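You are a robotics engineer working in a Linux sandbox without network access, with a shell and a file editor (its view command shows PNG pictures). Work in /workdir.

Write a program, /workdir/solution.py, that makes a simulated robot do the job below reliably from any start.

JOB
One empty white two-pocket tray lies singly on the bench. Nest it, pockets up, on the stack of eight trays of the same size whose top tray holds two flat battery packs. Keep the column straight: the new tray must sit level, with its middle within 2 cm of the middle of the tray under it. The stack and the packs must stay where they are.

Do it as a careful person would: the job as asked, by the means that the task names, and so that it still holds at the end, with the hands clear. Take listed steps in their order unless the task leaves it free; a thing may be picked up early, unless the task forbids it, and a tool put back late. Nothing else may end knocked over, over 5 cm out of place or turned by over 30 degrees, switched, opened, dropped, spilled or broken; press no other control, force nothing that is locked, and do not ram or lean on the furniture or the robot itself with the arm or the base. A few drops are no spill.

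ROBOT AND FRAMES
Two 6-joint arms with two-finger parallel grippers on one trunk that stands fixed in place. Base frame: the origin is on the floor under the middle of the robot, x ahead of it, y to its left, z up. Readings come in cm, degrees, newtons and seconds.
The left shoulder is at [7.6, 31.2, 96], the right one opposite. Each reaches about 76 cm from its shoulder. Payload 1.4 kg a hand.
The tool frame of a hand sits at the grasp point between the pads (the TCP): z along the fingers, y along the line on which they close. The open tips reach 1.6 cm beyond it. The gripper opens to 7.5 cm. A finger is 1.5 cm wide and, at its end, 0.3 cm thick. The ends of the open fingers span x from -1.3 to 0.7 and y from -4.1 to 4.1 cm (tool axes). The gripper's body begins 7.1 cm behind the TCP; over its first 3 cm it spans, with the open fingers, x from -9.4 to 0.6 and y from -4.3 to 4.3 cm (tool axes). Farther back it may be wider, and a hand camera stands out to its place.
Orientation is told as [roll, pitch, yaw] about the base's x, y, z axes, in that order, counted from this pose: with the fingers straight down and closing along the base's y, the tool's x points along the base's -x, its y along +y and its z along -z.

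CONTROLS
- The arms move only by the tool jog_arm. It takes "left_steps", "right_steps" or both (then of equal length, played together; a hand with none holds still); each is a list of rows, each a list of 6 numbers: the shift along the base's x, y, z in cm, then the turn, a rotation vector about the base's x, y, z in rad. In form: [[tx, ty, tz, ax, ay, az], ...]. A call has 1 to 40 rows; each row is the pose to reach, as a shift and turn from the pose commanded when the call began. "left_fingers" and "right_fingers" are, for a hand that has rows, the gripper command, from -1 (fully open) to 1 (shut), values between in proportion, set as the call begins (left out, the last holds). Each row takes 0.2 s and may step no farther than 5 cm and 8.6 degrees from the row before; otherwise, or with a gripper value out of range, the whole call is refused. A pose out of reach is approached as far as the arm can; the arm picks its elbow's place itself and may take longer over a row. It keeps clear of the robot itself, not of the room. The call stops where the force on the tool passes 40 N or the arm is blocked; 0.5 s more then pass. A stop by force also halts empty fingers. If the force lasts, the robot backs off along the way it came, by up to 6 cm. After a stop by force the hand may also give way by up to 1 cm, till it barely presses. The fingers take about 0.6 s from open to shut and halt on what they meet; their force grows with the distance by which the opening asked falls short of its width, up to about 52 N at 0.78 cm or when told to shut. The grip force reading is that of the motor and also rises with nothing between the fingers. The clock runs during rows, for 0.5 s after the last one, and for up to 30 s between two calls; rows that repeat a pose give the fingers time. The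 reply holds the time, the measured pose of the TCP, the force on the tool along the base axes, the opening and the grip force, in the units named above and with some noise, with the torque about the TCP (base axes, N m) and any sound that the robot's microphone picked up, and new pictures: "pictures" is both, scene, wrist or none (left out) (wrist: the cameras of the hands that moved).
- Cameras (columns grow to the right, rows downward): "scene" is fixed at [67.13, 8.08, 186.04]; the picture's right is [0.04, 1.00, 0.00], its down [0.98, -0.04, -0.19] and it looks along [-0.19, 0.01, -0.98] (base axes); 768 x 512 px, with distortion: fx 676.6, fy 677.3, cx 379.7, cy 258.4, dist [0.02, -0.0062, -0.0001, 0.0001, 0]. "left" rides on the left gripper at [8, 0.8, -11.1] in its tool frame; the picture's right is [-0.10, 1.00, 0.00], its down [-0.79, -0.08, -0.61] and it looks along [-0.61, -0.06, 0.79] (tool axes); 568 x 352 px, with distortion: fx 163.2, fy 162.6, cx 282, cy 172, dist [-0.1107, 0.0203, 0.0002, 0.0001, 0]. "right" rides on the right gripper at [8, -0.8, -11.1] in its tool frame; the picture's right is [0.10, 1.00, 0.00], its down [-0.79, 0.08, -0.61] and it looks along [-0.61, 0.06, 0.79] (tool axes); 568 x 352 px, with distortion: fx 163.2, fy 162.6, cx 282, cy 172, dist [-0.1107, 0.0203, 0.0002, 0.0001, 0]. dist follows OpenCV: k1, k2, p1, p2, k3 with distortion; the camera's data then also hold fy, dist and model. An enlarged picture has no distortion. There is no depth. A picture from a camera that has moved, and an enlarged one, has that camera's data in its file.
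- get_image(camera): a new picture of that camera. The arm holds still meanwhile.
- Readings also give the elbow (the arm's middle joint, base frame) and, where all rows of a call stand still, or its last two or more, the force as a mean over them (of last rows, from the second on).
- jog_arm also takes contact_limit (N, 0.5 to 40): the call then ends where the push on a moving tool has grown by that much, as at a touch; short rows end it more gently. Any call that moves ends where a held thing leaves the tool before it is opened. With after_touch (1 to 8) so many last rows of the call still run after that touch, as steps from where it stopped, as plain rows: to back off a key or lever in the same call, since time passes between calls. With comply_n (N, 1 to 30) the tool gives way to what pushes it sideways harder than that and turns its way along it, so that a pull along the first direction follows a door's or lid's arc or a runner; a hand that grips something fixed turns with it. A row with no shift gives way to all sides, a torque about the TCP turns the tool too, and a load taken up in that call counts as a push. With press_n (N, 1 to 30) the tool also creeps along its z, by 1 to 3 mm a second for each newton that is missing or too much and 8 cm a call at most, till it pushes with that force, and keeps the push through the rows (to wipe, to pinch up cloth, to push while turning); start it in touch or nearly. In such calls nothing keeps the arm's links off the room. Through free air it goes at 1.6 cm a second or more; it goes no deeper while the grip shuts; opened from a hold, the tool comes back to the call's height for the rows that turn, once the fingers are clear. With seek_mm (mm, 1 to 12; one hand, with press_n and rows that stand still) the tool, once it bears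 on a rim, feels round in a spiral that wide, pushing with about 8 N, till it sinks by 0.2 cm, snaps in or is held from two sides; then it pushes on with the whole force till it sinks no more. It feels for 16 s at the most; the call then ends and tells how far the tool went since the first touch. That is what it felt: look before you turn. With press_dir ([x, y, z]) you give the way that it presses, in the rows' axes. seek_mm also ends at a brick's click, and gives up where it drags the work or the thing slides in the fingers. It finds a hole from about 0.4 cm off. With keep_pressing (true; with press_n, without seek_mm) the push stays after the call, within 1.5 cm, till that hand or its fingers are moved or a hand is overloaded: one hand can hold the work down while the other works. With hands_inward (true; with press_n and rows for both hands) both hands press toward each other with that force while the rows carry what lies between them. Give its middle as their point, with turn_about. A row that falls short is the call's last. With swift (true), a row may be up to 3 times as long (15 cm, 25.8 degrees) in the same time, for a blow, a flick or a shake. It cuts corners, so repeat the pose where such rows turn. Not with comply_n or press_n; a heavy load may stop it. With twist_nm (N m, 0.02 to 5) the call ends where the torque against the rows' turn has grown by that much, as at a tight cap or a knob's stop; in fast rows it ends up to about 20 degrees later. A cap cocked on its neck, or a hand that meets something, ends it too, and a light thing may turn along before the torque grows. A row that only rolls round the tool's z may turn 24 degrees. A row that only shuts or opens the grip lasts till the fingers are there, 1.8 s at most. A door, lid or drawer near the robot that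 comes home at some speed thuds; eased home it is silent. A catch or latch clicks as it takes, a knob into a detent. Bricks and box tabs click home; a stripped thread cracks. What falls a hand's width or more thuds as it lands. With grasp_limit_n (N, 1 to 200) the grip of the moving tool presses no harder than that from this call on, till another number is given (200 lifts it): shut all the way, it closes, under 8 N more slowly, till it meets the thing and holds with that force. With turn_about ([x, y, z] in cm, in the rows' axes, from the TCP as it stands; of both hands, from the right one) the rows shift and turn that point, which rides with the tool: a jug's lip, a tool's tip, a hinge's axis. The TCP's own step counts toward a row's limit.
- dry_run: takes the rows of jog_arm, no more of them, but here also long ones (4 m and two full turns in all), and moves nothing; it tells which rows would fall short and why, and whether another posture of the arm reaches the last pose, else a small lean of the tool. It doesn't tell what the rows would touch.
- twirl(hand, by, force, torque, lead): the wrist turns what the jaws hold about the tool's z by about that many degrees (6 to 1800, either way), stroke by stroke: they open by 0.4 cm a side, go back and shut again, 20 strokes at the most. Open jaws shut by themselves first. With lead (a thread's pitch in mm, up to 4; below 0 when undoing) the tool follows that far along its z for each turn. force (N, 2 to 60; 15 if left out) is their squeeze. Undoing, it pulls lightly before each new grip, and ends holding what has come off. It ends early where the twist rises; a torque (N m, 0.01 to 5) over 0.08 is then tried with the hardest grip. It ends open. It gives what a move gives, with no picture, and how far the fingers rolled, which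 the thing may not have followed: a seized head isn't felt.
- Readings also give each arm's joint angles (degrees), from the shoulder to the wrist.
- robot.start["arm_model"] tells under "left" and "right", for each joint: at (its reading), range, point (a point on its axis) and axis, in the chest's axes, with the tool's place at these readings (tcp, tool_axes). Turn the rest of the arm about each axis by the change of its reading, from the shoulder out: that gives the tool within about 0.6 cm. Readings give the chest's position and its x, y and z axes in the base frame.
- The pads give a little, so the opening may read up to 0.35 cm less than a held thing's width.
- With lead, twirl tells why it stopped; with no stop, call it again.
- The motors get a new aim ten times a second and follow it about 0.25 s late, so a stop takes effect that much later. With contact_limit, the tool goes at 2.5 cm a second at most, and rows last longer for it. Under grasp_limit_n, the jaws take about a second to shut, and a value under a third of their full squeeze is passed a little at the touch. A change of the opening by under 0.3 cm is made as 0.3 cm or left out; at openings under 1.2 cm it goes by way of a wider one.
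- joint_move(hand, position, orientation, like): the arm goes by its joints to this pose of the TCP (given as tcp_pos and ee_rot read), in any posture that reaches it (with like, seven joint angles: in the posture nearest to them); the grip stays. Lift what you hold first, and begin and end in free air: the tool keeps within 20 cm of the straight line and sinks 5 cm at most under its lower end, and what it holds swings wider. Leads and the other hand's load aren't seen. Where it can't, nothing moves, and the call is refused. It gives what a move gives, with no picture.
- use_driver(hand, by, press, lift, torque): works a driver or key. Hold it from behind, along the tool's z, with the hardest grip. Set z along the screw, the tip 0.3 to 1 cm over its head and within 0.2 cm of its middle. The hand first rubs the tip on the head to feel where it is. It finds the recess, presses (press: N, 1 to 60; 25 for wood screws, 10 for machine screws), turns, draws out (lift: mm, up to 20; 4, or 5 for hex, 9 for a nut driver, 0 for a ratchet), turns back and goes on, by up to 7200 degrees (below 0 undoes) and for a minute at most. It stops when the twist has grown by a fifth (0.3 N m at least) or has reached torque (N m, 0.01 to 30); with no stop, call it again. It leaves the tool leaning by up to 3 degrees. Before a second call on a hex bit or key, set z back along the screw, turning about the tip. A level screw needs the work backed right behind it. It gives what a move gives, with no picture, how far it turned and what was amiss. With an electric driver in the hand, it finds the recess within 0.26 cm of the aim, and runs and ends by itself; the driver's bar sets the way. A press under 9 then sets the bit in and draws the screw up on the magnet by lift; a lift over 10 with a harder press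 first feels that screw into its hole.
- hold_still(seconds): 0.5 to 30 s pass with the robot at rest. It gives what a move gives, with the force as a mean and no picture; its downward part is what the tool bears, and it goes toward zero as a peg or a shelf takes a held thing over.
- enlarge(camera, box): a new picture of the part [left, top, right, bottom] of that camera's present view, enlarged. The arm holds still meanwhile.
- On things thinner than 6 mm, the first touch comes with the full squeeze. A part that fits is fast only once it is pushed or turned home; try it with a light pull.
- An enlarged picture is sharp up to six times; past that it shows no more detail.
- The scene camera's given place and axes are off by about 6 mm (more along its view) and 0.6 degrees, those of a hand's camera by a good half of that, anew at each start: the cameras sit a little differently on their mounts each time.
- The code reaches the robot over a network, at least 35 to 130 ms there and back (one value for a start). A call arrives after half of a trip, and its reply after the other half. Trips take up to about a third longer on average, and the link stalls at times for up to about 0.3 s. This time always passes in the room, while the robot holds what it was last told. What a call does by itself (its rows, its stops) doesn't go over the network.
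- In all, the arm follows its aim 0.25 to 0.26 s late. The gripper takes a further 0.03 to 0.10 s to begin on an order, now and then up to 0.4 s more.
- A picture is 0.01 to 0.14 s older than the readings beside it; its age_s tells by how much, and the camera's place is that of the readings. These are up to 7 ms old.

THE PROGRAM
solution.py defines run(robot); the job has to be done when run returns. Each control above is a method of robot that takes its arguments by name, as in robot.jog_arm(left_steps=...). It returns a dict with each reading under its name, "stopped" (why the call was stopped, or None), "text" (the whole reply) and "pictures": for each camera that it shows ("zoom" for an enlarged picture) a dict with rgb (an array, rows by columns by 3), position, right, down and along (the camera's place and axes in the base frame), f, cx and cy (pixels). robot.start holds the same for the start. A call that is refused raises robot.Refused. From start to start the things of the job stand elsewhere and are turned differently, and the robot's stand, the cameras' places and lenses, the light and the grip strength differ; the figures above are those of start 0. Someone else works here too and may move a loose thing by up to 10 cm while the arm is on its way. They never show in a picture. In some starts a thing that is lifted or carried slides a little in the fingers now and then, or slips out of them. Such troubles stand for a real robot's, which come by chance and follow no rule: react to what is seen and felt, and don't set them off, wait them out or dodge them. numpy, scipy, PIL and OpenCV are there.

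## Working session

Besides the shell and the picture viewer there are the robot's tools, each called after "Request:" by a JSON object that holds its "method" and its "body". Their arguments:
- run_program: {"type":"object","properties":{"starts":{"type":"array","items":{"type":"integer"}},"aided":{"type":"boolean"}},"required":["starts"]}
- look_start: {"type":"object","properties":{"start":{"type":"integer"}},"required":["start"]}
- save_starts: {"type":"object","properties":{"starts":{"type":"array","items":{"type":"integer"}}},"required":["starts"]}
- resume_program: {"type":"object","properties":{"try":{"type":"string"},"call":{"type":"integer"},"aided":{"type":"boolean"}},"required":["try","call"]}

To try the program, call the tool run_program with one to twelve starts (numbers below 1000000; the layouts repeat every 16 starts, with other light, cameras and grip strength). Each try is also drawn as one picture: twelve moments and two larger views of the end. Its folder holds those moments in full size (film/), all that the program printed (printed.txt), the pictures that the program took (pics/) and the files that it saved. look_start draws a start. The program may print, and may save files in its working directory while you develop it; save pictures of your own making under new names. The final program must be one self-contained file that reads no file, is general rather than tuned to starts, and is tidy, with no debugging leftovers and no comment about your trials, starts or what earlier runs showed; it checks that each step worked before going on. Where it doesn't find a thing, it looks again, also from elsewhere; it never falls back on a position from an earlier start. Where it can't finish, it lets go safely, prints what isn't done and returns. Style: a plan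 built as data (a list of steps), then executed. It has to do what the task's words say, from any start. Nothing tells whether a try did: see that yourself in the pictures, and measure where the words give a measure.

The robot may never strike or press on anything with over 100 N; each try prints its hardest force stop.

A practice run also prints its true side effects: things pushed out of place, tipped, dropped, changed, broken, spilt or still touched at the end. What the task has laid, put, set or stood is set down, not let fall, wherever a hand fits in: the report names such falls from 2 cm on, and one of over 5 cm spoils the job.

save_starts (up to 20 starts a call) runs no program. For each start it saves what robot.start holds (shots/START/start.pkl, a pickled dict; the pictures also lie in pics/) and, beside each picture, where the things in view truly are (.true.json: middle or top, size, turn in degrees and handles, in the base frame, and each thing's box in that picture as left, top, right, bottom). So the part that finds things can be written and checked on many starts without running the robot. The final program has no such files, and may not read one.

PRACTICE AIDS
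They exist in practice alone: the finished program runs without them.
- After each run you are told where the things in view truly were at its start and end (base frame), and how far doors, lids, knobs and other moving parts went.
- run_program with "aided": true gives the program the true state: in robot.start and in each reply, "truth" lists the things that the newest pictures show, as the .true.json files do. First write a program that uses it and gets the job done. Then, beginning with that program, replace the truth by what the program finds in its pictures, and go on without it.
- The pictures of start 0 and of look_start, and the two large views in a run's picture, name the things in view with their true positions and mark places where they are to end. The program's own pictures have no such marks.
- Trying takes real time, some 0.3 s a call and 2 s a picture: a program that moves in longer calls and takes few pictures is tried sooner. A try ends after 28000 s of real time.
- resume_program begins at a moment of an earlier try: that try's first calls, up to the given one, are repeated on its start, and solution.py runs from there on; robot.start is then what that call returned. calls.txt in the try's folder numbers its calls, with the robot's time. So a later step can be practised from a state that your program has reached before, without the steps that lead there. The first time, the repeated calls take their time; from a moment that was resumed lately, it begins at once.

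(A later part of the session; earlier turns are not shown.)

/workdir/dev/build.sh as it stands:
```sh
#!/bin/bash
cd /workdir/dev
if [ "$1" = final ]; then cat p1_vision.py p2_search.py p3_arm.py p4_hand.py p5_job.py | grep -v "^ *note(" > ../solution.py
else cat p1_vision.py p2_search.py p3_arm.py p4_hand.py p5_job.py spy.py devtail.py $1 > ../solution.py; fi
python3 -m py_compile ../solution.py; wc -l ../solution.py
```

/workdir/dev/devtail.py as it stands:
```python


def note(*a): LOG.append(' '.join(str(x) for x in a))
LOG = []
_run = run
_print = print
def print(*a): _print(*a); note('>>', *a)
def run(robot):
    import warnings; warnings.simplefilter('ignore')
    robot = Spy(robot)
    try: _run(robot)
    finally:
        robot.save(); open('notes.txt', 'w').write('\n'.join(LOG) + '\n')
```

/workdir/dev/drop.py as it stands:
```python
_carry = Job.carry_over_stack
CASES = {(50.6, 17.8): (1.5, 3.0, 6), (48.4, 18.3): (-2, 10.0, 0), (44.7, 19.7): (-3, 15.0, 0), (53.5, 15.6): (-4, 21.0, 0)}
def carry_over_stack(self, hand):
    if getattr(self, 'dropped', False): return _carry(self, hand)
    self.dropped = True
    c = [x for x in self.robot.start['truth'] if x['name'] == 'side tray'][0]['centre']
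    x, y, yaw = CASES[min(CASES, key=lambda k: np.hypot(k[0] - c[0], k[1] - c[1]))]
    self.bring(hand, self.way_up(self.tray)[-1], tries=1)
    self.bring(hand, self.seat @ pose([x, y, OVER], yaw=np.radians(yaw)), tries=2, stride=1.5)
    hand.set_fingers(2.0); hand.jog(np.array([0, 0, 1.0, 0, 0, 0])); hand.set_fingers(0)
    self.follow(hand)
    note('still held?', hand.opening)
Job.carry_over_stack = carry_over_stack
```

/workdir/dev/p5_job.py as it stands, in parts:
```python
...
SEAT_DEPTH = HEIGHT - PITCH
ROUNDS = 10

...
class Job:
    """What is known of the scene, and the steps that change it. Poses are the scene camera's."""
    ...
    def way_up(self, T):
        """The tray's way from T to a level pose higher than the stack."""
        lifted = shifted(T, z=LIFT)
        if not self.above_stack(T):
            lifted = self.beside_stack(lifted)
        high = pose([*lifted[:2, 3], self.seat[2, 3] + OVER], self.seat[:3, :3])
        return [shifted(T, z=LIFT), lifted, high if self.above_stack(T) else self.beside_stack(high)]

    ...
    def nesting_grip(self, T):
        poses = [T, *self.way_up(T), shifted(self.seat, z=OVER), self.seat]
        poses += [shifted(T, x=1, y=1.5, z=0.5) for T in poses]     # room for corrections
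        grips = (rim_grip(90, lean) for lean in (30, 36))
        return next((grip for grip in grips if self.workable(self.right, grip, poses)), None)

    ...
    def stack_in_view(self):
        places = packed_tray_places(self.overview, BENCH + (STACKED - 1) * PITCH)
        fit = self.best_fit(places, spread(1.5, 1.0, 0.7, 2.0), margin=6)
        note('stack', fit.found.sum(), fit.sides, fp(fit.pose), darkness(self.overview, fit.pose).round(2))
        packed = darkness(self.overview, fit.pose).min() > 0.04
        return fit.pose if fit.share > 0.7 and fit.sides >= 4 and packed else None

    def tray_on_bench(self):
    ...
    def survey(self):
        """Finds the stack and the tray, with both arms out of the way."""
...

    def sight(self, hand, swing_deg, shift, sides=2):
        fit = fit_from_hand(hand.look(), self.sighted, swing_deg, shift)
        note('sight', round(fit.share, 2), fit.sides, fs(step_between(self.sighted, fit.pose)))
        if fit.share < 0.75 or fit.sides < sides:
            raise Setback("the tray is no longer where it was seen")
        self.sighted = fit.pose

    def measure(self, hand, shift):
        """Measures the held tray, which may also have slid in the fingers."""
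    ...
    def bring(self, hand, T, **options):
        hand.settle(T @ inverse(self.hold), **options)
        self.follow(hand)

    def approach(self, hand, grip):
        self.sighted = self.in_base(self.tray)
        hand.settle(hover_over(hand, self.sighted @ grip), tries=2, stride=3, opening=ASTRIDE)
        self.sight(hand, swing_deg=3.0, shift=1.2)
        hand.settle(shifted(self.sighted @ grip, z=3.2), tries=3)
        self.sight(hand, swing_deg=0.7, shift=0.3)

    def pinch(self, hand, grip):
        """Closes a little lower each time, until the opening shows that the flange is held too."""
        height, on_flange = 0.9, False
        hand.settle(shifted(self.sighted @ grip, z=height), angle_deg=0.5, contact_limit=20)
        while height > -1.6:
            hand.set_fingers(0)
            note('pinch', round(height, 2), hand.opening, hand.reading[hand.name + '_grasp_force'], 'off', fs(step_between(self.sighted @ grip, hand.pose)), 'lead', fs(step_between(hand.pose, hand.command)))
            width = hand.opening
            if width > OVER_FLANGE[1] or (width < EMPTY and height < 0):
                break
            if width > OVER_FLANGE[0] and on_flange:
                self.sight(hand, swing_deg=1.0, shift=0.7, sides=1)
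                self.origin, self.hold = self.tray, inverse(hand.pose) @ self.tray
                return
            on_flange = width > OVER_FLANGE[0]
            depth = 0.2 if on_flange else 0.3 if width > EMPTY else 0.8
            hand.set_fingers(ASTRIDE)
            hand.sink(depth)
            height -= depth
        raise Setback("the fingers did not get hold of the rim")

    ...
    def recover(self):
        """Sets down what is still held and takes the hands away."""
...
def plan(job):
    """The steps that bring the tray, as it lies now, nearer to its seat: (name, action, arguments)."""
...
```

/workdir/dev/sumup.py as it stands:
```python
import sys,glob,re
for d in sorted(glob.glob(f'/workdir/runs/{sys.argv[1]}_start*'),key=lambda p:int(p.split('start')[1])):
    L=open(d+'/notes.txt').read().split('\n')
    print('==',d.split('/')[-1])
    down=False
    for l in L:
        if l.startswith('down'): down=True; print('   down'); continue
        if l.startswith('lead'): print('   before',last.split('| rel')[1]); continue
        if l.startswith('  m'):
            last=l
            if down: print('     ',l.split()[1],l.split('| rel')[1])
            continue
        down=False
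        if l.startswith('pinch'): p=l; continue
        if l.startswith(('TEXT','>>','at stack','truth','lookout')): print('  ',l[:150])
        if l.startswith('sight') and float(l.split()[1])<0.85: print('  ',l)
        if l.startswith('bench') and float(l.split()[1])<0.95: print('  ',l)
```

View /workdir/runs/019_start5/film.png

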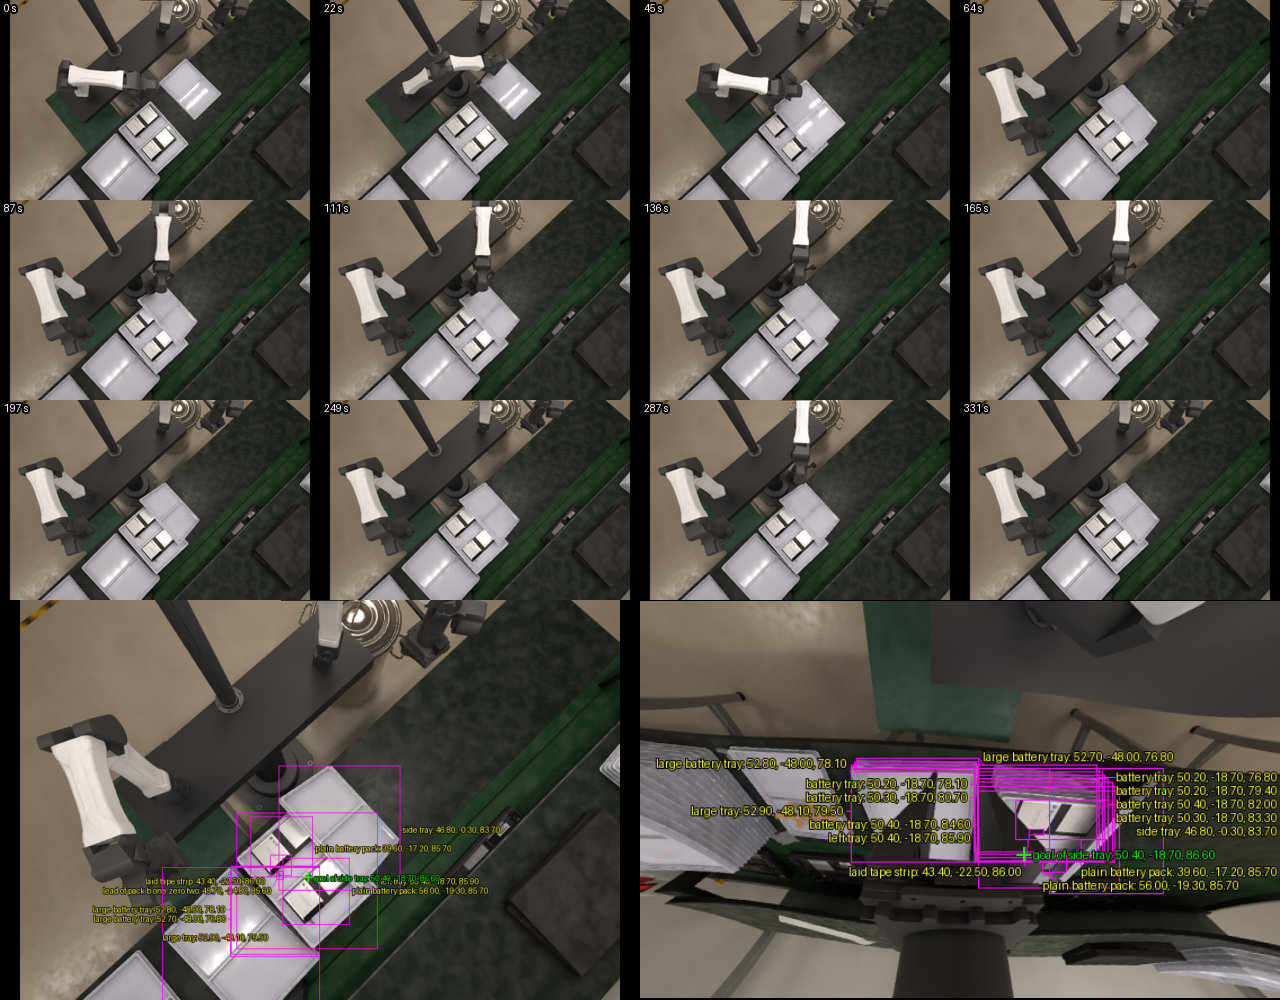

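```bash
cd /workdir/dev && head -8 ../runs/019_start10/notes.txt | cut -c1-120 && python3 - <<'E'
s=open('p5_job.py').read()
s=s.replace("def sight(self, hand, swing_deg, shift, sides=2):","def sight(self, hand, swing_deg, shift, share, sides):").replace("if fit.share < 0.75 or fit.sides < sides:","if fit.share < share or fit.sides < sides:")
s=s.replace("self.sight(hand, swing_deg=1.0, shift=0.7, sides=1)","self.sight(hand, swing_deg=1.0, shift=0.7, share=0.6, sides=1)")
s=s.replace("self.sight(hand, swing_deg=3.0, shift=1.2)","self.sight(hand, swing_deg=3.0, shift=1.2, share=0.6, sides=2)")
s=s.replace("self.sight(hand, swing_deg=0.7, shift=0.3)","self.sight(hand, swing_deg=0.7, shift=0.3, share=0.72, sides=2)")
s=s.replace("""        return fit.pose if fit.share > 0.7 and fit.sides >= 4 and packed else None
""","""        enough = 0.7 if self.stack is None else 0.95       # a half-covered stack fits less well
        return fit.pose if fit.share > enough and fit.sides >= 4 and packed else None
""")
s=s.replace("ROUNDS = 10","ROUNDS = 20")
open('p5_job.py','w').write(s)
E
sed -i 's/^CASES = .*/CASES = {(50.6, 17.8): (-3, 15.0, 0), (48.4, 18.3): (-4, 21.0, 0), (50.3, 22.1): (-5, 25.0, 0), (68.5, 27.7): (-2, 18.0, 8)}/' drop.py; ./build.sh drop.py
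```

```text
stack 46 5 56.12 -18.33 84.75 0.23 -0.42 -2.22 [0.17 0.16]
bench 1.0 5 51.64 18.32 75.81 0.15 -0.32 -0.43 [0. 0.]
truth [50.6, 17.8, 76.8] 0 [76.0, 77.7]
sight 1.0 3 -0.67 1.76 0.35 1.34 -0.77 3.54
sight 0.29 1 0.50 -0.35 -0.68 -1.09 1.04 -0.98
>> Could not reach for the tray: the tray is no longer where it was seen.
stack 46 5 56.12 -18.33 84.76 0.22 -0.40 -2.23 [0.17 0.16]
bench 1.0 5 52.10 9.40 75.76 0.21 -0.36 -1.33 [0. 0.]
968 ../solution.py
```

Request:
{"method": "run_program", "body": {"starts": [10,3,14,15], "aided": true}}

```text
start 10: the program ran to its end; ended at 183 s after 147 calls; force stops 0; side effects: none; picture: runs/020_start10/film.png
truly, at the start (base frame, cm): side tray middle [50.6, 17.8, 76.8], turned -90.0 degrees; left tray middle [55.4, -18.7, 85.9], turned -92.0 degrees; plain battery pack middle [44.6, -17.2, 85.7], turned -92.0 degrees; laid tape strip middle [48.4, -22.5, 86.0], turned -92.0 degrees; lead of pack b one zero two middle [50.7, -24.8, 85.6], turned to -0.8 degrees (shut 0.0, open 90.0); battery tray middle [55.4, -18.7, 84.6], turned -92.0 degrees; battery tray middle [55.3, -18.7, 83.3], turned -92.0 degrees; battery tray middle [55.4, -18.7, 82.0], turned -92.0 degrees; battery tray middle [55.3, -18.7, 80.7], turned -92.0 degrees; battery tray middle [55.2, -18.7, 79.4], turned -91.0 degrees; battery tray middle [55.1, -18.7, 78.1], turned -92.0 degrees; battery tray middle [55.2, -18.7, 76.8], turned -92.0 degrees; plain battery pack middle [61.0, -19.3, 85.7], turned -92.0 degrees; laid tape strip middle [64.8, -24.6, 86.0], turned -92.0 degrees; lead of pack b one zero one middle [67.0, -26.9, 85.6], turned to -0.8 degrees (shut 0.0, open 90.0)
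truly, at the end (base frame, cm): side tray middle [55.2, -18.7, 87.3], turned -92.0 degrees; left tray middle [55.4, -18.8, 85.9], turned -91.0 degrees; battery tray middle [55.4, -18.8, 84.6], turned -92.0 degrees; battery tray middle [55.3, -18.7, 83.3], turned -92.0 degrees; battery tray middle [55.4, -18.8, 82.0], turned -92.0 degrees; large tray middle [57.9, -48.1, 79.5], turned -88.0 degrees; battery tray middle [55.3, -18.7, 80.7], turned -91.0 degrees; large battery tray middle [57.8, -48.0, 78.1], turned -87.0 degrees; battery tray middle [55.2, -18.7, 79.4], turned -91.0 degrees
truly, parts that move: lead of pack b one zero two turns from 0 (shut) to 90 (open) degrees: -0.8 at the start, -0.9 to -0.8 on the way, -0.9 at the end; lead of pack b one zero one turns from 0 (shut) to 90 (open) degrees: -0.8 at the start, -1 to -0.8 on the way, -1 at the end
Could not carry it over the stack: the tray slipped out of the fingers.
The tray is nested on the stack.

start 3: the program ran to its end; ended at 241 s after 198 calls; force stops 0; side effects: none; picture: runs/020_start3/film.png
truly, at the start (base frame, cm): side tray middle [48.4, 18.3, 76.8], turned -90.0 degrees; left tray middle [55.4, -18.7, 85.9], turned -92.0 degrees; plain battery pack middle [44.6, -17.2, 85.7], turned -92.0 degrees; laid tape strip middle [48.4, -22.5, 86.0], turned -92.0 degrees; lead of pack b one zero two middle [50.7, -24.8, 85.6], turned to -0.8 degrees (shut 0.0, open 90.0); battery tray middle [55.4, -18.7, 84.6], turned -92.0 degrees; battery tray middle [55.3, -18.7, 83.3], turned -92.0 degrees; battery tray middle [55.4, -18.7, 82.0], turned -92.0 degrees; battery tray middle [55.3, -18.7, 80.7], turned -92.0 degrees; battery tray middle [55.2, -18.7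, 79.4], turned -91.0 degrees; battery tray middle [55.1, -18.7, 78.1], turned -92.0 degrees; plain battery pack middle [61.0, -19.3, 85.7], turned -92.0 degrees; battery tray middle [55.2, -18.7, 76.8], turned -92.0 degrees
truly, at the end (base frame, cm): side tray middle [55.4, -18.8, 87.3], turned -92.0 degrees; left tray middle [55.5, -18.7, 85.9], turned -92.0 degrees; battery tray middle [55.4, -18.7, 84.6], turned -92.0 degrees; battery tray middle [55.3, -18.7, 83.3], turned -92.0 degrees; battery tray middle [55.4, -18.7, 82.0], turned -92.0 degrees; large tray middle [57.9, -48.1, 79.5], turned -88.0 degrees; battery tray middle [55.3, -18.7, 80.7], turned -92.0 degrees; large battery tray middle [57.8, -48.0, 78.1], turned -87.0 degrees; battery tray middle [55.2, -18.7, 79.4], turned -91.0 degrees
truly, parts that move: lead of pack b one zero two turns from 0 (shut) to 90 (open) degrees: -0.8 at the start, -1 to -0.8 on the way, -1 at the end; lead of pack b one zero one turns from 0 (shut) to 90 (open) degrees: -0.8 at the start, -1 to -0.8 on the way, -1 at the end
Could not carry it over the stack: the tray slipped out of the fingers.
Could not lift the tray: the flange slid out of the grip.
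The tray is nested on the stack.

start 14: the program ran to its end; ended at 274 s after 203 calls; force stops 0; side effects: none; picture: runs/020_start14/film.png
truly, at the start (base frame, cm): side tray middle [50.3, 22.1, 76.8], turned -90.0 degrees; left tray middle [55.4, -18.7, 85.9], turned -92.0 degrees; plain battery pack middle [44.6, -17.2, 85.7], turned -92.0 degrees; laid tape strip middle [48.4, -22.5, 86.0], turned -92.0 degrees; battery tray middle [55.4, -18.7, 84.6], turned -92.0 degrees; battery tray middle [55.3, -18.7, 83.3], turned -92.0 degrees; battery tray middle [55.4, -18.7, 82.0], turned -92.0 degrees; battery tray middle [55.3, -18.7, 80.7], turned -92.0 degrees; battery tray middle [55.2, -18.7, 79.4], turned -91.0 degrees; battery tray middle [55.1, -18.7, 78.1], turned -92.0 degrees; plain battery pack middle [61.0, -19.3, 85.7], turned -92.0 degrees; battery tray middle [55.2, -18.7, 76.8], turned -92.0 degrees; laid tape strip middle [64.8, -24.6, 86.0], turned -92.0 degrees; lead of pack b one zero one middle [67.0, -26.9, 85.6], turned to -0.8 degrees (shut 0.0, open 90.0)
truly, at the end (base frame, cm): side tray middle [55.3, -18.8, 87.3], turned -92.0 degrees; left tray middle [55.4, -18.7, 85.9], turned -92.0 degrees; battery tray middle [55.4, -18.7, 84.6], turned -92.0 degrees; battery tray middle [55.3, -18.7, 83.3], turned -92.0 degrees; battery tray middle [55.4, -18.7, 82.0], turned -92.0 degrees; large tray middle [57.9, -48.1, 79.5], turned -88.0 degrees; battery tray middle [55.3, -18.7, 80.7], turned -92.0 degrees; large battery tray middle [57.8, -48.0, 78.1], turned -87.0 degrees; battery tray middle [55.2, -18.7, 79.4], turned -91.0 degrees
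truly, parts that move: lead of pack b one zero one turns from 0 (shut) to 90 (open) degrees: -0.8 at the start, -1 to -0.8 on the way, -1 at the end; lead of pack b one zero two turns from 0 (shut) to 90 (open) degrees: -0.8 at the start, -1 to -0.8 on the way, -1 at the end
Could not carry it over the stack: the tray slipped out of the fingers.
Could not look at the bench: the empty tray was not found.
Could not look at the bench: the empty tray was not found.
The tray is nested on the stack.

start 15: the program ran to its end; ended at 319 s after 243 calls; force stops 0; side effects: none; picture: runs/020_start15/film.png
truly, at the start (base frame, cm): side tray middle [68.5, 27.7, 76.8], turned -90.0 degrees; left tray middle [60.4, -18.7, 85.9], turned -92.0 degrees; plain battery pack middle [49.6, -17.2, 85.7], turned -92.0 degrees; laid tape strip middle [53.4, -22.5, 86.0], turned -92.0 degrees; lead of pack b one zero two middle [55.7, -24.8, 85.6], turned to -0.8 degrees (shut 0.0, open 90.0); battery tray middle [60.4, -18.7, 84.6], turned -92.0 degrees; battery tray middle [60.3, -18.7, 83.3], turned -92.0 degrees; battery tray middle [60.4, -18.7, 82.0], turned -92.0 degrees; battery tray middle [60.3, -18.7, 80.7], turned -92.0 degrees; battery tray middle [60.2, -18.7, 79.4], turned -91.0 degrees; battery tray middle [60.1, -18.7, 78.1], turned -92.0 degrees; battery tray middle [60.2, -18.7, 76.8], turned -92.0 degrees; plain battery pack middle [66.0, -19.3, 85.7], turned -92.0 degrees; laid tape strip middle [69.8, -24.6, 86.0], turned -92.0 degrees
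truly, at the end (base frame, cm): side tray middle [60.2, -18.8, 87.3], turned -92.0 degrees; left tray middle [60.4, -18.7, 85.9], turned -92.0 degrees
truly, parts that move: lead of pack b one zero two turns from 0 (shut) to 90 (open) degrees: -0.8 at the start, -0.9 to -0.8 on the way, -0.9 at the end; lead of pack b one zero one turns from 0 (shut) to 90 (open) degrees: -0.8 at the start, -1 to -0.8 on the way, -1 at the end
Could not reach for the tray: the tray is no longer where it was seen.
Could not carry it over the stack: the tray slipped out of the fingers.
The tray is nested on the stack.
```

```bash
cd /workdir && python3 dev/sumup.py 020 | cut -c1-130 | grep -v "^      "; grep -n -A14 "slipped out" runs/020_start14/notes.txt | cut -c1-120 | head -30;  grep -B6 -A1 "flange slid" runs/020_start3/notes.txt | cut -c1-150
```

```text
== 020_start3
   truth [48.4, 18.3, 76.8] 0 [76.0, 77.7]
   sight 0.83 3 0.08 -0.04 0.03 0.04 -0.08 -0.20
   >> Could not carry it over the stack: the tray slipped out of the fingers.
   at stack 0.78 4 0.00 0.00 -1.29 0.02 -0.01 0.00 [0.12 0.13]
   at stack 1.0 5 -4.36 20.40 -4.41 -30.91 -0.06 0.01 [0. 0.]
   truth [51.7, 2.3, 82.8] -2 [75.6, 90.0]
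   sight 0.77 2 0.18 -3.26 1.46 -3.94 -1.33 -2.95
   truth [51.9, 11.2, 76.8] -3 [76.0, 77.7]
   >> Could not lift the tray: the flange slid out of the grip.
   truth [52.4, 11.4, 76.8] -3 [76.0, 77.7]
   before  -0.08 0.06 0.94 -0.41 0.09 0.14 | [55.3, -18.7, 88.2] -2 [87.2, 89.2] 0.84
   down
   at stack 1.0 5 -0.05 -0.07 0.06 -0.15 -0.10 -0.06 [0. 0.]
   truth [55.4, -18.8, 87.3] -2 [86.4, 88.2]
   >> The tray is nested on the stack.
== 020_start10
   truth [50.6, 17.8, 76.8] 0 [76.0, 77.7]
   >> Could not carry it over the stack: the tray slipped out of the fingers.
   at stack 0.7 4 -0.01 0.02 -1.26 -0.06 0.07 -0.03 [0.13 0.13]
   at stack 1.0 5 -4.21 16.21 -2.82 -39.18 -0.25 -0.05 [0. 0.]
   truth [51.7, -1.8, 84.3] -2 [75.7, 93.0]
   truth [51.3, 11.7, 76.8] 1 [76.0, 77.7]
   sight 0.83 3 -0.12 0.03 0.03 0.05 -0.04 0.06
   before  0.12 -0.04 0.92 -0.09 -0.02 -0.13 | [55.5, -18.8, 88.3] -2 [87.4, 89.2] 1.15
   down
   at stack 1.0 5 -0.15 0.00 -0.03 0.23 -0.11 0.01 [0. 0.]
   truth [55.2, -18.7, 87.3] -2 [86.4, 88.2]
   >> The tray is nested on the stack.
== 020_start14
   truth [50.3, 22.1, 76.8] 0 [76.0, 77.7]
   truth [51.3, 11.4, 76.8] -2 [76.0, 77.7]
   sight 0.83 3 -0.01 -0.04 0.01 -0.01 0.00 -0.08
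   >> Could not carry it over the stack: the tray slipped out of the fingers.
   at stack 1.0 5 -0.00 0.00 -1.29 0.01 0.01 0.00 [0.15 0.15]
   at stack 0.85 5 -0.65 1.22 0.51 -3.62 2.76 -1.40 [0.16 0.14]
   TEXT 101 None ['left hand out of reach, approached as far as the arm can: row 16 (row 16: joint 4 at its end (1 is at the shoul
   lookout 0.25 2 29.53 54.58 75.53 3.02 1.69 -2.94
   lookout 0.22 2 106.51 19.27 74.01 -6.53 4.85 10.00
   lookout 0.18 2 34.88 50.35 75.16 1.37 -0.58 -3.33
   lookout 0.48 2 20.66 57.86 75.56 6.49 -0.17 0.92
   lookout 0.27 2 29.14 56.31 75.34 5.28 -2.23 -4.28
   lookout 0.16 1 33.75 53.14 76.06 -1.46 -2.10 6.13
   TEXT 103 None ['left hand out of reach, approached as far as the arm can: row 2 (row 2: joint 4 at its end (1 is at the shoulde
   lookout 0.17 1 34.61 53.15 76.01 3.53 -2.00 -0.57
   lookout 0.19 2 35.06 49.07 75.40 1.34 -0.33 -2.97
   lookout 0.17 1 34.14 51.64 76.55 -1.45 -2.17 5.41
   lookout 0.58 2 111.72 28.76 80.99 2.43 -3.81 2.43
   lookout 0.75 2 112.19 29.76 77.96 2.82 0.42 -88.90
   lookout 0.35 2 21.04 53.26 75.45 3.11 3.60 -0.11
   truth [50.9, 6.4, 80.0] -2 [75.6, 84.3]
   >> Could not look at the bench: the empty tray was not found.
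   TEXT 107 None ['left hand out of reach, approached as far as the arm can: row 1 (row 1: joint 4 at its end (1 is at the shoulde
   TEXT 108 None ['left hand out of reach, approached as far as the arm can: row 1 (row 1: joint 4 at its end (1 is at the shoulde
   at stack 1.0 5 -0.00 0.00 -1.29 0.01 0.01 -0.01 [0.15 0.15]
   at stack 0.83 5 -0.68 1.26 0.60 -3.53 2.82 -1.43 [0.16 0.15]
   TEXT 117 None ['left hand out of reach, approached as far as the arm can: row 16 (row 16: joint 4 at its end (1 is at the shoul
   lookout 0.25 2 29.61 54.59 75.56 3.25 2.06 -3.38
   lookout 0.5 2 111.52 29.05 80.90 2.66 -4.44 1.89
   lookout 0.27 2 29.24 56.24 75.43 5.65 -1.86 -4.60
   lookout 0.7 2 112.32 29.31 77.66 3.85 1.20 -87.57
   lookout 0.43 2 20.68 57.38 74.85 4.60 -3.21 -0.14
   lookout 0.04 0 35.55 53.48 75.64 3.18 -0.33 -7.16
   TEXT 119 None ['left hand out of reach, approached as far as the arm can: row 2 (row 2: joint 4 at its end (1 is at the shoulde
   lookout 0.15 2 35.13 47.72 75.93 1.50 -3.98 -3.81
   lookout 0.15 2 35.51 47.80 76.03 1.52 -1.40 -4.65
   lookout 0.12 1 34.05 50.42 75.96 -1.19 -1.93 5.29
   lookout 0.7 2 111.09 26.16 78.77 2.18 -0.60 -90.21
   lookout 0.32 1 21.01 49.21 75.77 0.23 4.42 -0.80
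   lookout 0.71 2 111.30 28.89 81.72 2.44 -4.39 2.54
   truth [50.9, 6.4, 80.0] -2 [75.6, 84.3]
   >> Could not look at the bench: the empty tray was not found.
   TEXT 121 None ['left hand out of reach, approached as far as the arm can: row 3 (row 3: joint 4 at its end (1 is at the shoulde
   TEXT 123 None ['left hand out of reach, approached as far as the arm can: row 1 (row 1: joint 4 at its end (1 is at the shoulde
   TEXT 124 None ['left hand out of reach, approached as far as the arm can: row 1 (row 1: joint 4 at its end (1 is at the shoulde
   at stack 1.0 5 -0.00 0.00 -1.30 0.01 0.01 -0.00 [0.15 0.15]
   at stack 1.0 5 -5.25 24.84 -7.16 -16.23 0.25 -0.69 [0. 0.]
   truth [50.9, 6.4, 80.0] -2 [75.6, 84.3]
   before  0.04 0.02 1.13 0.18 -0.12 -0.11 | [55.4, -18.7, 88.5] -2 [87.6, 89.4] 1.15
   down
   at stack 1.0 5 -0.05 -0.12 -0.01 -0.20 -0.14 -0.09 [0. 0.]
   truth [55.3, -18.8, 87.3] -2 [86.4, 88.2]
   >> The tray is nested on the stack.
== 020_start15
   truth [68.5, 27.7, 76.8] 0 [76.0, 77.7]
   truth [56.6, 11.4, 76.8] -2 [76.0, 77.7]
   sight 0.5 1 -0.04 -0.37 -0.55 -1.62 -0.13 0.16
   >> Could not reach for the tray: the tray is no longer where it was seen.
   truth [61.3, 8.6, 76.8] -1 [76.0, 77.7]
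   truth [55.9, 10.9, 76.8] -2 [76.0, 77.7]
   sight 0.83 3 0.11 -0.16 -0.07 -0.29 -0.15 -0.10
   sight 0.8 2 0.10 0.32 0.02 0.15 -0.18 0.67
   >> Could not carry it over the stack: the tray slipped out of the fingers.
   at stack 0.76 4 -0.02 0.02 -1.21 -0.36 0.31 -0.05 [0.15 0.16]
   at stack 1.0 5 -4.74 19.68 -4.32 -32.30 -0.35 -0.09 [0. 0.]
   truth [56.3, 1.6, 83.0] -2 [75.6, 90.4]
   sight 0.75 3 -0.25 -0.84 1.73 -1.73 -1.77 -2.09
   truth [56.2, 10.3, 76.8] -3 [76.0, 77.7]
   sight 0.83 3 0.13 -0.17 -0.12 -0.32 0.04 -0.17
   sight 0.78 1 0.26 -0.02 -0.03 -0.09 -0.18 0.15
   before  0.15 0.07 1.10 0.09 -0.09 0.07 | [60.6, -18.7, 88.4] -2 [87.5, 89.3] 1.15
   down
   at stack 1.0 5 -0.16 -0.04 0.01 -0.22 -0.30 -0.11 [0. 0.]
   truth [60.2, -18.8, 87.3] -2 [86.4, 88.2]
   >> The tray is nested on the stack.
22:>> Could not carry it over the stack: the tray slipped out of the fingers.
23-stack 46 5 55.41 -19.17 86.33 -0.15 0.05 -1.79 [0.15 0.15]
24-at stack 1.0 5 -0.00 0.00 -1.29 0.01 0.01 0.00 [0.15 0.15]
25-at stack 0.85 5 -0.65 1.22 0.51 -3.62 2.76 -1.40 [0.16 0.14]
26-TEXT 101 None ['left hand out of reach, approached as far as the arm can: row 16 (row 16: joint 4 at its end (1 is at
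27-lookout 0.25 2 29.53 54.58 75.53 3.02 1.69 -2.94
28-lookout 0.22 2 106.51 19.27 74.01 -6.53 4.85 10.00
29-lookout 0.18 2 34.88 50.35 75.16 1.37 -0.58 -3.33
30-lookout 0.48 2 20.66 57.86 75.56 6.49 -0.17 0.92
31-lookout 0.27 2 29.14 56.31 75.34 5.28 -2.23 -4.28
32-lookout 0.16 1 33.75 53.14 76.06 -1.46 -2.10 6.13
33-TEXT 103 None ['left hand out of reach, approached as far as the arm can: row 2 (row 2: joint 4 at its end (1 is at t
34-lookout 0.17 1 34.61 53.15 76.01 3.53 -2.00 -0.57
35-lookout 0.19 2 35.06 49.07 75.40 1.34 -0.33 -2.97
36-lookout 0.17 1 34.14 51.64 76.55 -1.45 -2.17 5.41
sight 1.0 3 -0.76 -1.37 0.08 0.58 -0.02 -1.12
sight 0.92 3 0.20 -0.18 -0.01 -0.11 -0.03 -0.43
pinch 0.9 0.87 34.8 off -0.01 -0.08 0.68 -0.24 0.39 -0.13 lead 0.14 -0.06 -0.10 -0.03 0.09 0.10
pinch 0.6 1.18 22.1 off 0.16 0.20 0.39 0.53 0.06 0.11 lead -0.03 -0.34 -0.79 -0.80 0.41 -0.15
pinch 0.4 1.18 21.1 off 0.46 0.35 0.38 1.19 -0.42 0.06 lead -0.33 -0.49 -1.20 -1.46 0.89 -0.09
sight 1.0 2 0.49 0.07 -0.00 -0.06 -0.21 -0.54
>> Could not lift the tray: the flange slid out of the grip.
stack 46 5 55.84 -17.66 86.17 0.72 -0.15 -1.54 [0.13 0.14]
```

```bash
cd /workdir/dev && cat > cyc.py <<'E'
def _run(robot):
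    global SQUEEZE
    job = Job(robot); job.regrips_left = 0; home = None
    for k in range(10):
        SQUEEZE = (28, 200)[k % 2]
        w = []
        try:
            job.survey()
            grip = job.nesting_grip(job.tray)
            if grip is None:
                for name, action, arguments in plan(job): action(*arguments)
                continue
            home = job.tray if home is None else home
            h = job.right
            job.approach(h, grip); job.pinch(h, grip); w.append(h.opening)
            *low, high = job.way_up(job.tray)
            for T in low: job.bring(h, T, shift=0.3, angle_deg=0.7, tries=2, stride=1.5); w.append(h.opening)
            job.bring(h, high, shift=0.3, angle_deg=0.7, tries=2, stride=1.5); w.append(h.opening)
            job.measure(h, 1.0); w.append(LOG[-1].split('chg')[1].split('|')[0])
            job.origin = home
        except Setback as e: w.append(str(e)[:60])
        _print('C', k, SQUEEZE, w)
        job.recover()
E
./build.sh cyc.py
```

```text
978 ../solution.py
```

Request:
{"method": "run_program", "body": {"starts": [3,5,9,10], "aided": true}}

```text
start 3: the program ran to its end; ended at 481 s after 378 calls; force stops 1, the hardest at 40 N; side effects: none; picture: runs/021_start3/film.png
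truly, at the start (base frame, cm): side tray middle [48.4, 18.3, 76.8], turned -90.0 degrees; left tray middle [55.4, -18.7, 85.9], turned -92.0 degrees; plain battery pack middle [44.6, -17.2, 85.7], turned -92.0 degrees; laid tape strip middle [48.4, -22.5, 86.0], turned -92.0 degrees; lead of pack b one zero two middle [50.7, -24.8, 85.6], turned to -0.8 degrees (shut 0.0, open 90.0); battery tray middle [55.4, -18.7, 84.6], turned -92.0 degrees; battery tray middle [55.3, -18.7, 83.3], turned -92.0 degrees; battery tray middle [55.4, -18.7, 82.0], turned -92.0 degrees; battery tray middle [55.3, -18.7, 80.7], turned -92.0 degrees; battery tray middle [55.2, -18.7, 79.4], turned -91.0 degrees; battery tray middle [55.1, -18.7, 78.1], turned -92.0 degrees; plain battery pack middle [61.0, -19.3, 85.7], turned -92.0 degrees; battery tray middle [55.2, -18.7, 76.8], turned -92.0 degrees
truly, at the end (base frame, cm): side tray middle [47.7, 18.6, 76.8], turned -87.0 degrees; left tray middle [55.4, -18.7, 85.9], turned -92.0 degrees; laid tape strip middle [48.4, -22.5, 86.0], turned -92.0 degrees; plain battery pack middle [44.6, -17.2, 85.7], turned -92.0 degrees; lead of pack b one zero two middle [50.7, -24.8, 85.6], turned to -0.8 degrees (shut 0.0, open 90.0); battery tray middle [55.4, -18.7, 84.6], turned -92.0 degrees; battery tray middle [55.3, -18.7, 83.3], turned -92.0 degrees; battery tray middle [55.4, -18.7, 82.0], turned -92.0 degrees; battery tray middle [55.3, -18.7, 80.7], turned -92.0 degrees; large tray middle [57.9, -48.1, 79.5], turned -88.0 degrees; battery tray middle [55.2, -18.7, 79.4], turned -91.0 degrees
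truly, parts that move: lead of pack b one zero two turns from 0 (shut) to 90 (open) degrees: -0.8 at the start, -0.8 to -0.8 on the way, -0.8 at the end
C 0 28 [1.14, 1.14, 1.14, 1.14, ' 0.04 0.04 0.50 1.58 -1.94 0.03 ']
C 1 200 [1.1, 1.1, 1.1, 1.1, ' 0.35 -0.01 0.65 0.77 -2.55 -0.12 ']
C 2 28 [1.18, 1.14, 1.14, 'stopped in row 6 (right hand): the held thing left the tool;']
C 3 200 [1.1, 1.1, 1.1, 1.1, ' -0.21 0.07 0.41 0.67 -1.76 0.03 ']
C 4 28 [1.14, 1.14, 1.14, 1.14, ' 0.00 0.07 0.61 1.92 -2.30 0.02 ']
C 5 200 [1.1, 1.1, 1.1, 1.1, ' -0.08 -0.02 0.47 0.80 -1.93 -0.12 ']
C 6 28 [1.18, 1.14, 1.14, 1.14, ' 0.30 -0.10 0.44 1.93 -1.82 -0.28 ']
C 7 200 [1.1, 1.1, 1.1, 'stopped in row 7 (right hand): the held thing left the tool;']
C 8 28 [1.18, 1.14, 'stopped in row 1 (right hand): the held thing left the tool;']
C 9 200 ['stopped in row 2 (right hand): the force on the tool passed ']

start 5: the program ran to its end; ended at 514 s after 415 calls; force stops 0; side effects: none; picture: runs/021_start5/film.png
truly, at the start (base frame, cm): side tray middle [44.7, 19.7, 76.8], turned -90.0 degrees; left tray middle [50.4, -18.7, 85.9], turned -92.0 degrees; plain battery pack middle [39.6, -17.1, 85.7], turned -92.0 degrees; laid tape strip middle [43.4, -22.5, 86.0], turned -92.0 degrees; lead of pack b one zero two middle [45.7, -24.8, 85.6], turned to -0.8 degrees (shut 0.0, open 90.0); battery tray middle [50.4, -18.7, 84.6], turned -92.0 degrees; battery tray middle [50.3, -18.7, 83.3], turned -92.0 degrees; battery tray middle [50.4, -18.7, 82.0], turned -92.0 degrees; battery tray middle [50.3, -18.7, 80.7], turned -92.0 degrees; battery tray middle [50.2, -18.7, 79.4], turned -91.0 degrees; battery tray middle [50.2, -18.7, 78.1], turned -92.0 degrees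; battery tray middle [50.2, -18.7, 76.8], turned -92.0 degrees; plain battery pack middle [56.0, -19.3, 85.7], turned -92.0 degrees; laid tape strip middle [59.8, -24.6, 86.0], turned -92.0 degrees; lead of pack b one zero one middle [62.0, -26.9, 85.6], turned to -0.8 degrees (shut 0.0, open 90.0)
truly, at the end (base frame, cm): side tray middle [44.2, 19.9, 76.8], turned -89.0 degrees; left tray middle [50.4, -18.7, 85.9], turned -92.0 degrees; laid tape strip middle [43.4, -22.5, 86.0], turned -92.0 degrees; lead of pack b one zero two middle [45.7, -24.8, 85.6], turned to -0.8 degrees (shut 0.0, open 90.0); plain battery pack middle [39.6, -17.1, 85.7], turned -92.0 degrees; battery tray middle [50.4, -18.7, 84.6], turned -92.0 degrees; battery tray middle [50.3, -18.7, 83.3], turned -92.0 degrees; large tray middle [52.9, -48.1, 79.5], turned -88.0 degrees; battery tray middle [50.4, -18.7, 82.0], turned -92.0 degrees; large battery tray middle [52.8, -48.0, 78.1], turned -87.0 degrees; battery tray middle [50.3, -18.7, 80.7], turned -92.0 degrees; large battery tray middle [52.7, -48.0, 76.8], turned -87.0 degrees; battery tray middle [50.2, -18.7, 79.4], turned -91.0 degrees; battery tray middle [50.2, -18.7, 78.1], turned -92.0 degrees; plain battery pack middle [56.0, -19.3, 85.7], turned -92.0 degrees; battery tray middle [50.2, -18.7, 76.8], turned -92.0 degrees
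truly, parts that move: lead of pack b one zero two turns from 0 (shut) to 90 (open) degrees: -0.8 at the start, -0.8 to -0.8 on the way, -0.8 at the end; lead of pack b one zero one turns from 0 (shut) to 90 (open) degrees: -0.8 at the start, -0.8 to -0.8 on the way, -0.8 at the end
C 0 28 [1.17, 1.14, 1.14, 'stopped in row 7 (right hand): the held thing left the tool;']
C 1 200 [1.12, 1.12, 1.12, 'stopped in row 6 (right hand): the held thing left the tool;']
C 2 28 [1.16, 1.12, 0.87, 0.85, ' -0.32 0.32 -1.23 3.76 2.65 -0.06 ']
C 3 200 [1.12, 1.12, 1.12, 1.12, ' -0.03 0.12 0.46 -0.15 -1.28 0.33 ']
C 4 28 [1.17, 1.14, 1.14, 0.87, ' 0.03 0.16 -0.87 1.82 2.37 0.21 ']
C 5 200 [1.12, 0.82, 0.94, 'stopped in row 1 (right hand): the held thing left the tool;']
C 6 28 [1.16, 1.16, 1.16, 0.87, ' 0.11 0.07 -1.05 1.33 2.53 -0.02 ']
C 7 200 [1.12, 1.12, 1.12, 1.12, ' 0.09 0.14 0.35 -0.13 -0.77 -0.02 ']
C 8 28 [1.16, 1.14, 1.14, 1.14, ' 0.18 0.04 0.43 0.41 -1.10 -0.12 ']
C 9 200 [1.12, 1.12, 1.12, 'stopped in row 5 (right hand): the held thing left the tool;']

start 9: the program ran to its end; ended at 531 s after 437 calls; force stops 0; side effects: none; picture: runs/021_start9/film.png
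truly, at the start (base frame, cm): side tray middle [53.5, 15.6, 76.8], turned -90.0 degrees; left tray middle [60.4, -23.7, 85.9], turned -92.0 degrees; plain battery pack middle [49.6, -22.2, 85.7], turned -92.0 degrees; laid tape strip middle [53.4, -27.5, 86.0], turned -92.0 degrees; lead of pack b one zero two middle [55.7, -29.8, 85.6], turned to -0.8 degrees (shut 0.0, open 90.0); battery tray middle [60.4, -23.7, 84.6], turned -92.0 degrees; battery tray middle [60.3, -23.7, 83.3], turned -92.0 degrees; battery tray middle [60.4, -23.7, 82.0], turned -92.0 degrees; battery tray middle [60.3, -23.7, 80.7], turned -92.0 degrees; battery tray middle [60.2, -23.7, 79.4], turned -91.0 degrees; battery tray middle [60.1, -23.7, 78.1], turned -92.0 degrees; battery tray middle [60.2, -23.7, 76.8], turned -92.0 degrees; plain battery pack middle [66.0, -24.3, 85.7], turned -92.0 degrees; laid tape strip middle [69.8, -29.6, 86.0], turned -92.0 degrees
truly, at the end (base frame, cm): side tray middle [53.0, 14.9, 76.8], turned -90.0 degrees; left tray middle [60.4, -23.7, 85.9], turned -92.0 degrees; plain battery pack middle [49.6, -22.2, 85.7], turned -92.0 degrees; laid tape strip middle [53.4, -27.5, 86.0], turned -92.0 degrees; lead of pack b one zero two middle [55.7, -29.8, 85.6], turned to -0.8 degrees (shut 0.0, open 90.0); battery tray middle [60.4, -23.7, 84.6], turned -92.0 degrees
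truly, parts that move: lead of pack b one zero two turns from 0 (shut) to 90 (open) degrees: -0.8 at the start, -0.8 to -0.8 on the way, -0.8 at the end
C 0 28 [1.16, 1.13, 1.13, 1.13, ' 0.49 0.19 -0.14 0.47 -1.54 -0.33 ']
C 1 200 [1.13, 1.13, 1.13, 1.13, ' 0.88 0.07 -0.01 -0.55 -2.16 -0.33 ']
C 2 28 [1.22, 1.16, 1.16, 1.16, ' 0.71 0.33 -0.15 0.73 -1.44 0.02 ']
C 3 200 [1.13, 1.13, 1.13, 1.13, ' 0.82 0.11 0.01 -0.40 -1.96 -0.36 ']
C 4 28 [1.16, 1.13, 1.13, 1.13, ' 0.69 0.28 0.08 0.97 -2.50 -0.35 ']
C 5 200 [1.13, 1.13, 1.3, 'stopped in row 1 (right hand): the held thing left the tool;']
C 6 28 [1.22, 1.16, 1.16, 1.16, ' 0.93 0.15 0.04 0.83 -2.00 -0.46 ']
C 7 200 [1.1, 1.1, 1.1, 'stopped in row 4 (right hand): the held thing left the tool;']
C 8 28 [1.16, 1.13, 0.87, 0.87, ' 0.54 -0.03 -1.61 0.47 2.34 -0.23 ']
C 9 200 [1.13, 1.13, 1.13, 1.13, ' 0.33 0.17 -0.21 -0.34 -1.53 -0.09 ']

start 10: the program ran to its end; ended at 512 s after 410 calls; force stops 0; side effects: none; picture: runs/021_start10/film.png
truly, at the start (base frame, cm): side tray middle [50.6, 17.8, 76.8], turned -90.0 degrees; left tray middle [55.4, -18.7, 85.9], turned -92.0 degrees; plain battery pack middle [44.6, -17.2, 85.7], turned -92.0 degrees; laid tape strip middle [48.4, -22.5, 86.0], turned -92.0 degrees; lead of pack b one zero two middle [50.7, -24.8, 85.6], turned to -0.8 degrees (shut 0.0, open 90.0); battery tray middle [55.4, -18.7, 84.6], turned -92.0 degrees; battery tray middle [55.3, -18.7, 83.3], turned -92.0 degrees; battery tray middle [55.4, -18.7, 82.0], turned -92.0 degrees; battery tray middle [55.3, -18.7, 80.7], turned -92.0 degrees; battery tray middle [55.2, -18.7, 79.4], turned -91.0 degrees; battery tray middle [55.1, -18.7, 78.1], turned -92.0 degrees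; battery tray middle [55.2, -18.7, 76.8], turned -92.0 degrees; plain battery pack middle [61.0, -19.3, 85.7], turned -92.0 degrees; laid tape strip middle [64.8, -24.6, 86.0], turned -92.0 degrees; lead of pack b one zero one middle [67.0, -26.9, 85.6], turned to -0.8 degrees (shut 0.0, open 90.0)
truly, at the end (base frame, cm): side tray middle [50.5, 17.7, 76.8], turned -90.0 degrees; left tray middle [55.4, -18.7, 85.9], turned -92.0 degrees; laid tape strip middle [48.4, -22.5, 86.0], turned -92.0 degrees; plain battery pack middle [44.6, -17.2, 85.7], turned -92.0 degrees; lead of pack b one zero two middle [50.7, -24.8, 85.6], turned to -0.8 degrees (shut 0.0, open 90.0); battery tray middle [55.4, -18.7, 84.6], turned -92.0 degrees; battery tray middle [55.3, -18.7, 83.3], turned -92.0 degrees; battery tray middle [55.4, -18.7, 82.0], turned -92.0 degrees; large tray middle [57.9, -48.1, 79.5], turned -88.0 degrees; battery tray middle [55.3, -18.7, 80.7], turned -92.0 degrees
truly, parts that move: lead of pack b one zero two turns from 0 (shut) to 90 (open) degrees: -0.8 at the start, -0.8 to -0.8 on the way, -0.8 at the end; lead of pack b one zero one turns from 0 (shut) to 90 (open) degrees: -0.8 at the start, -0.8 to -0.8 on the way, -0.8 at the end
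C 0 28 [1.15, 1.15, 1.15, 1.12, ' 0.10 0.32 0.39 1.29 -1.73 0.49 ']
C 1 200 [1.12, 1.12, 1.12, 1.12, ' 0.26 0.42 0.37 0.09 -1.58 0.70 ']
C 2 28 [1.15, 1.12, 1.12, 1.12, ' 0.30 0.19 0.39 1.13 -1.39 -0.00 ']
C 3 200 [1.12, 1.12, 1.12, 1.12, ' 0.35 0.28 0.65 0.06 -2.40 0.16 ']
C 4 28 [1.15, 1.12, 1.12, 1.12, ' 0.16 0.17 0.37 0.94 -1.34 0.45 ']
C 5 200 [1.12, 1.12, 1.12, 1.12, ' 0.66 0.01 0.35 0.17 -1.41 0.11 ']
C 6 28 [1.15, 1.15, 1.15, 1.15, ' 0.24 0.22 0.37 0.78 -1.73 0.39 ']
C 7 200 [1.12, 1.12, 1.12, 1.12, ' 0.44 0.07 0.36 0.28 -1.41 0.24 ']
C 8 28 [1.15, 1.15, 1.15, 1.15, ' 0.02 0.27 0.23 0.83 -1.19 0.42 ']
C 9 200 [1.12, 1.12, 1.12, 1.12, ' -0.08 0.31 0.34 0.10 -1.38 0.40 ']
```

```bash
cd /workdir && cat build.sh && wc -l dev/*.py && cat dev/p1_vision.py
```

```text
cat: build.sh: No such file or directory
```

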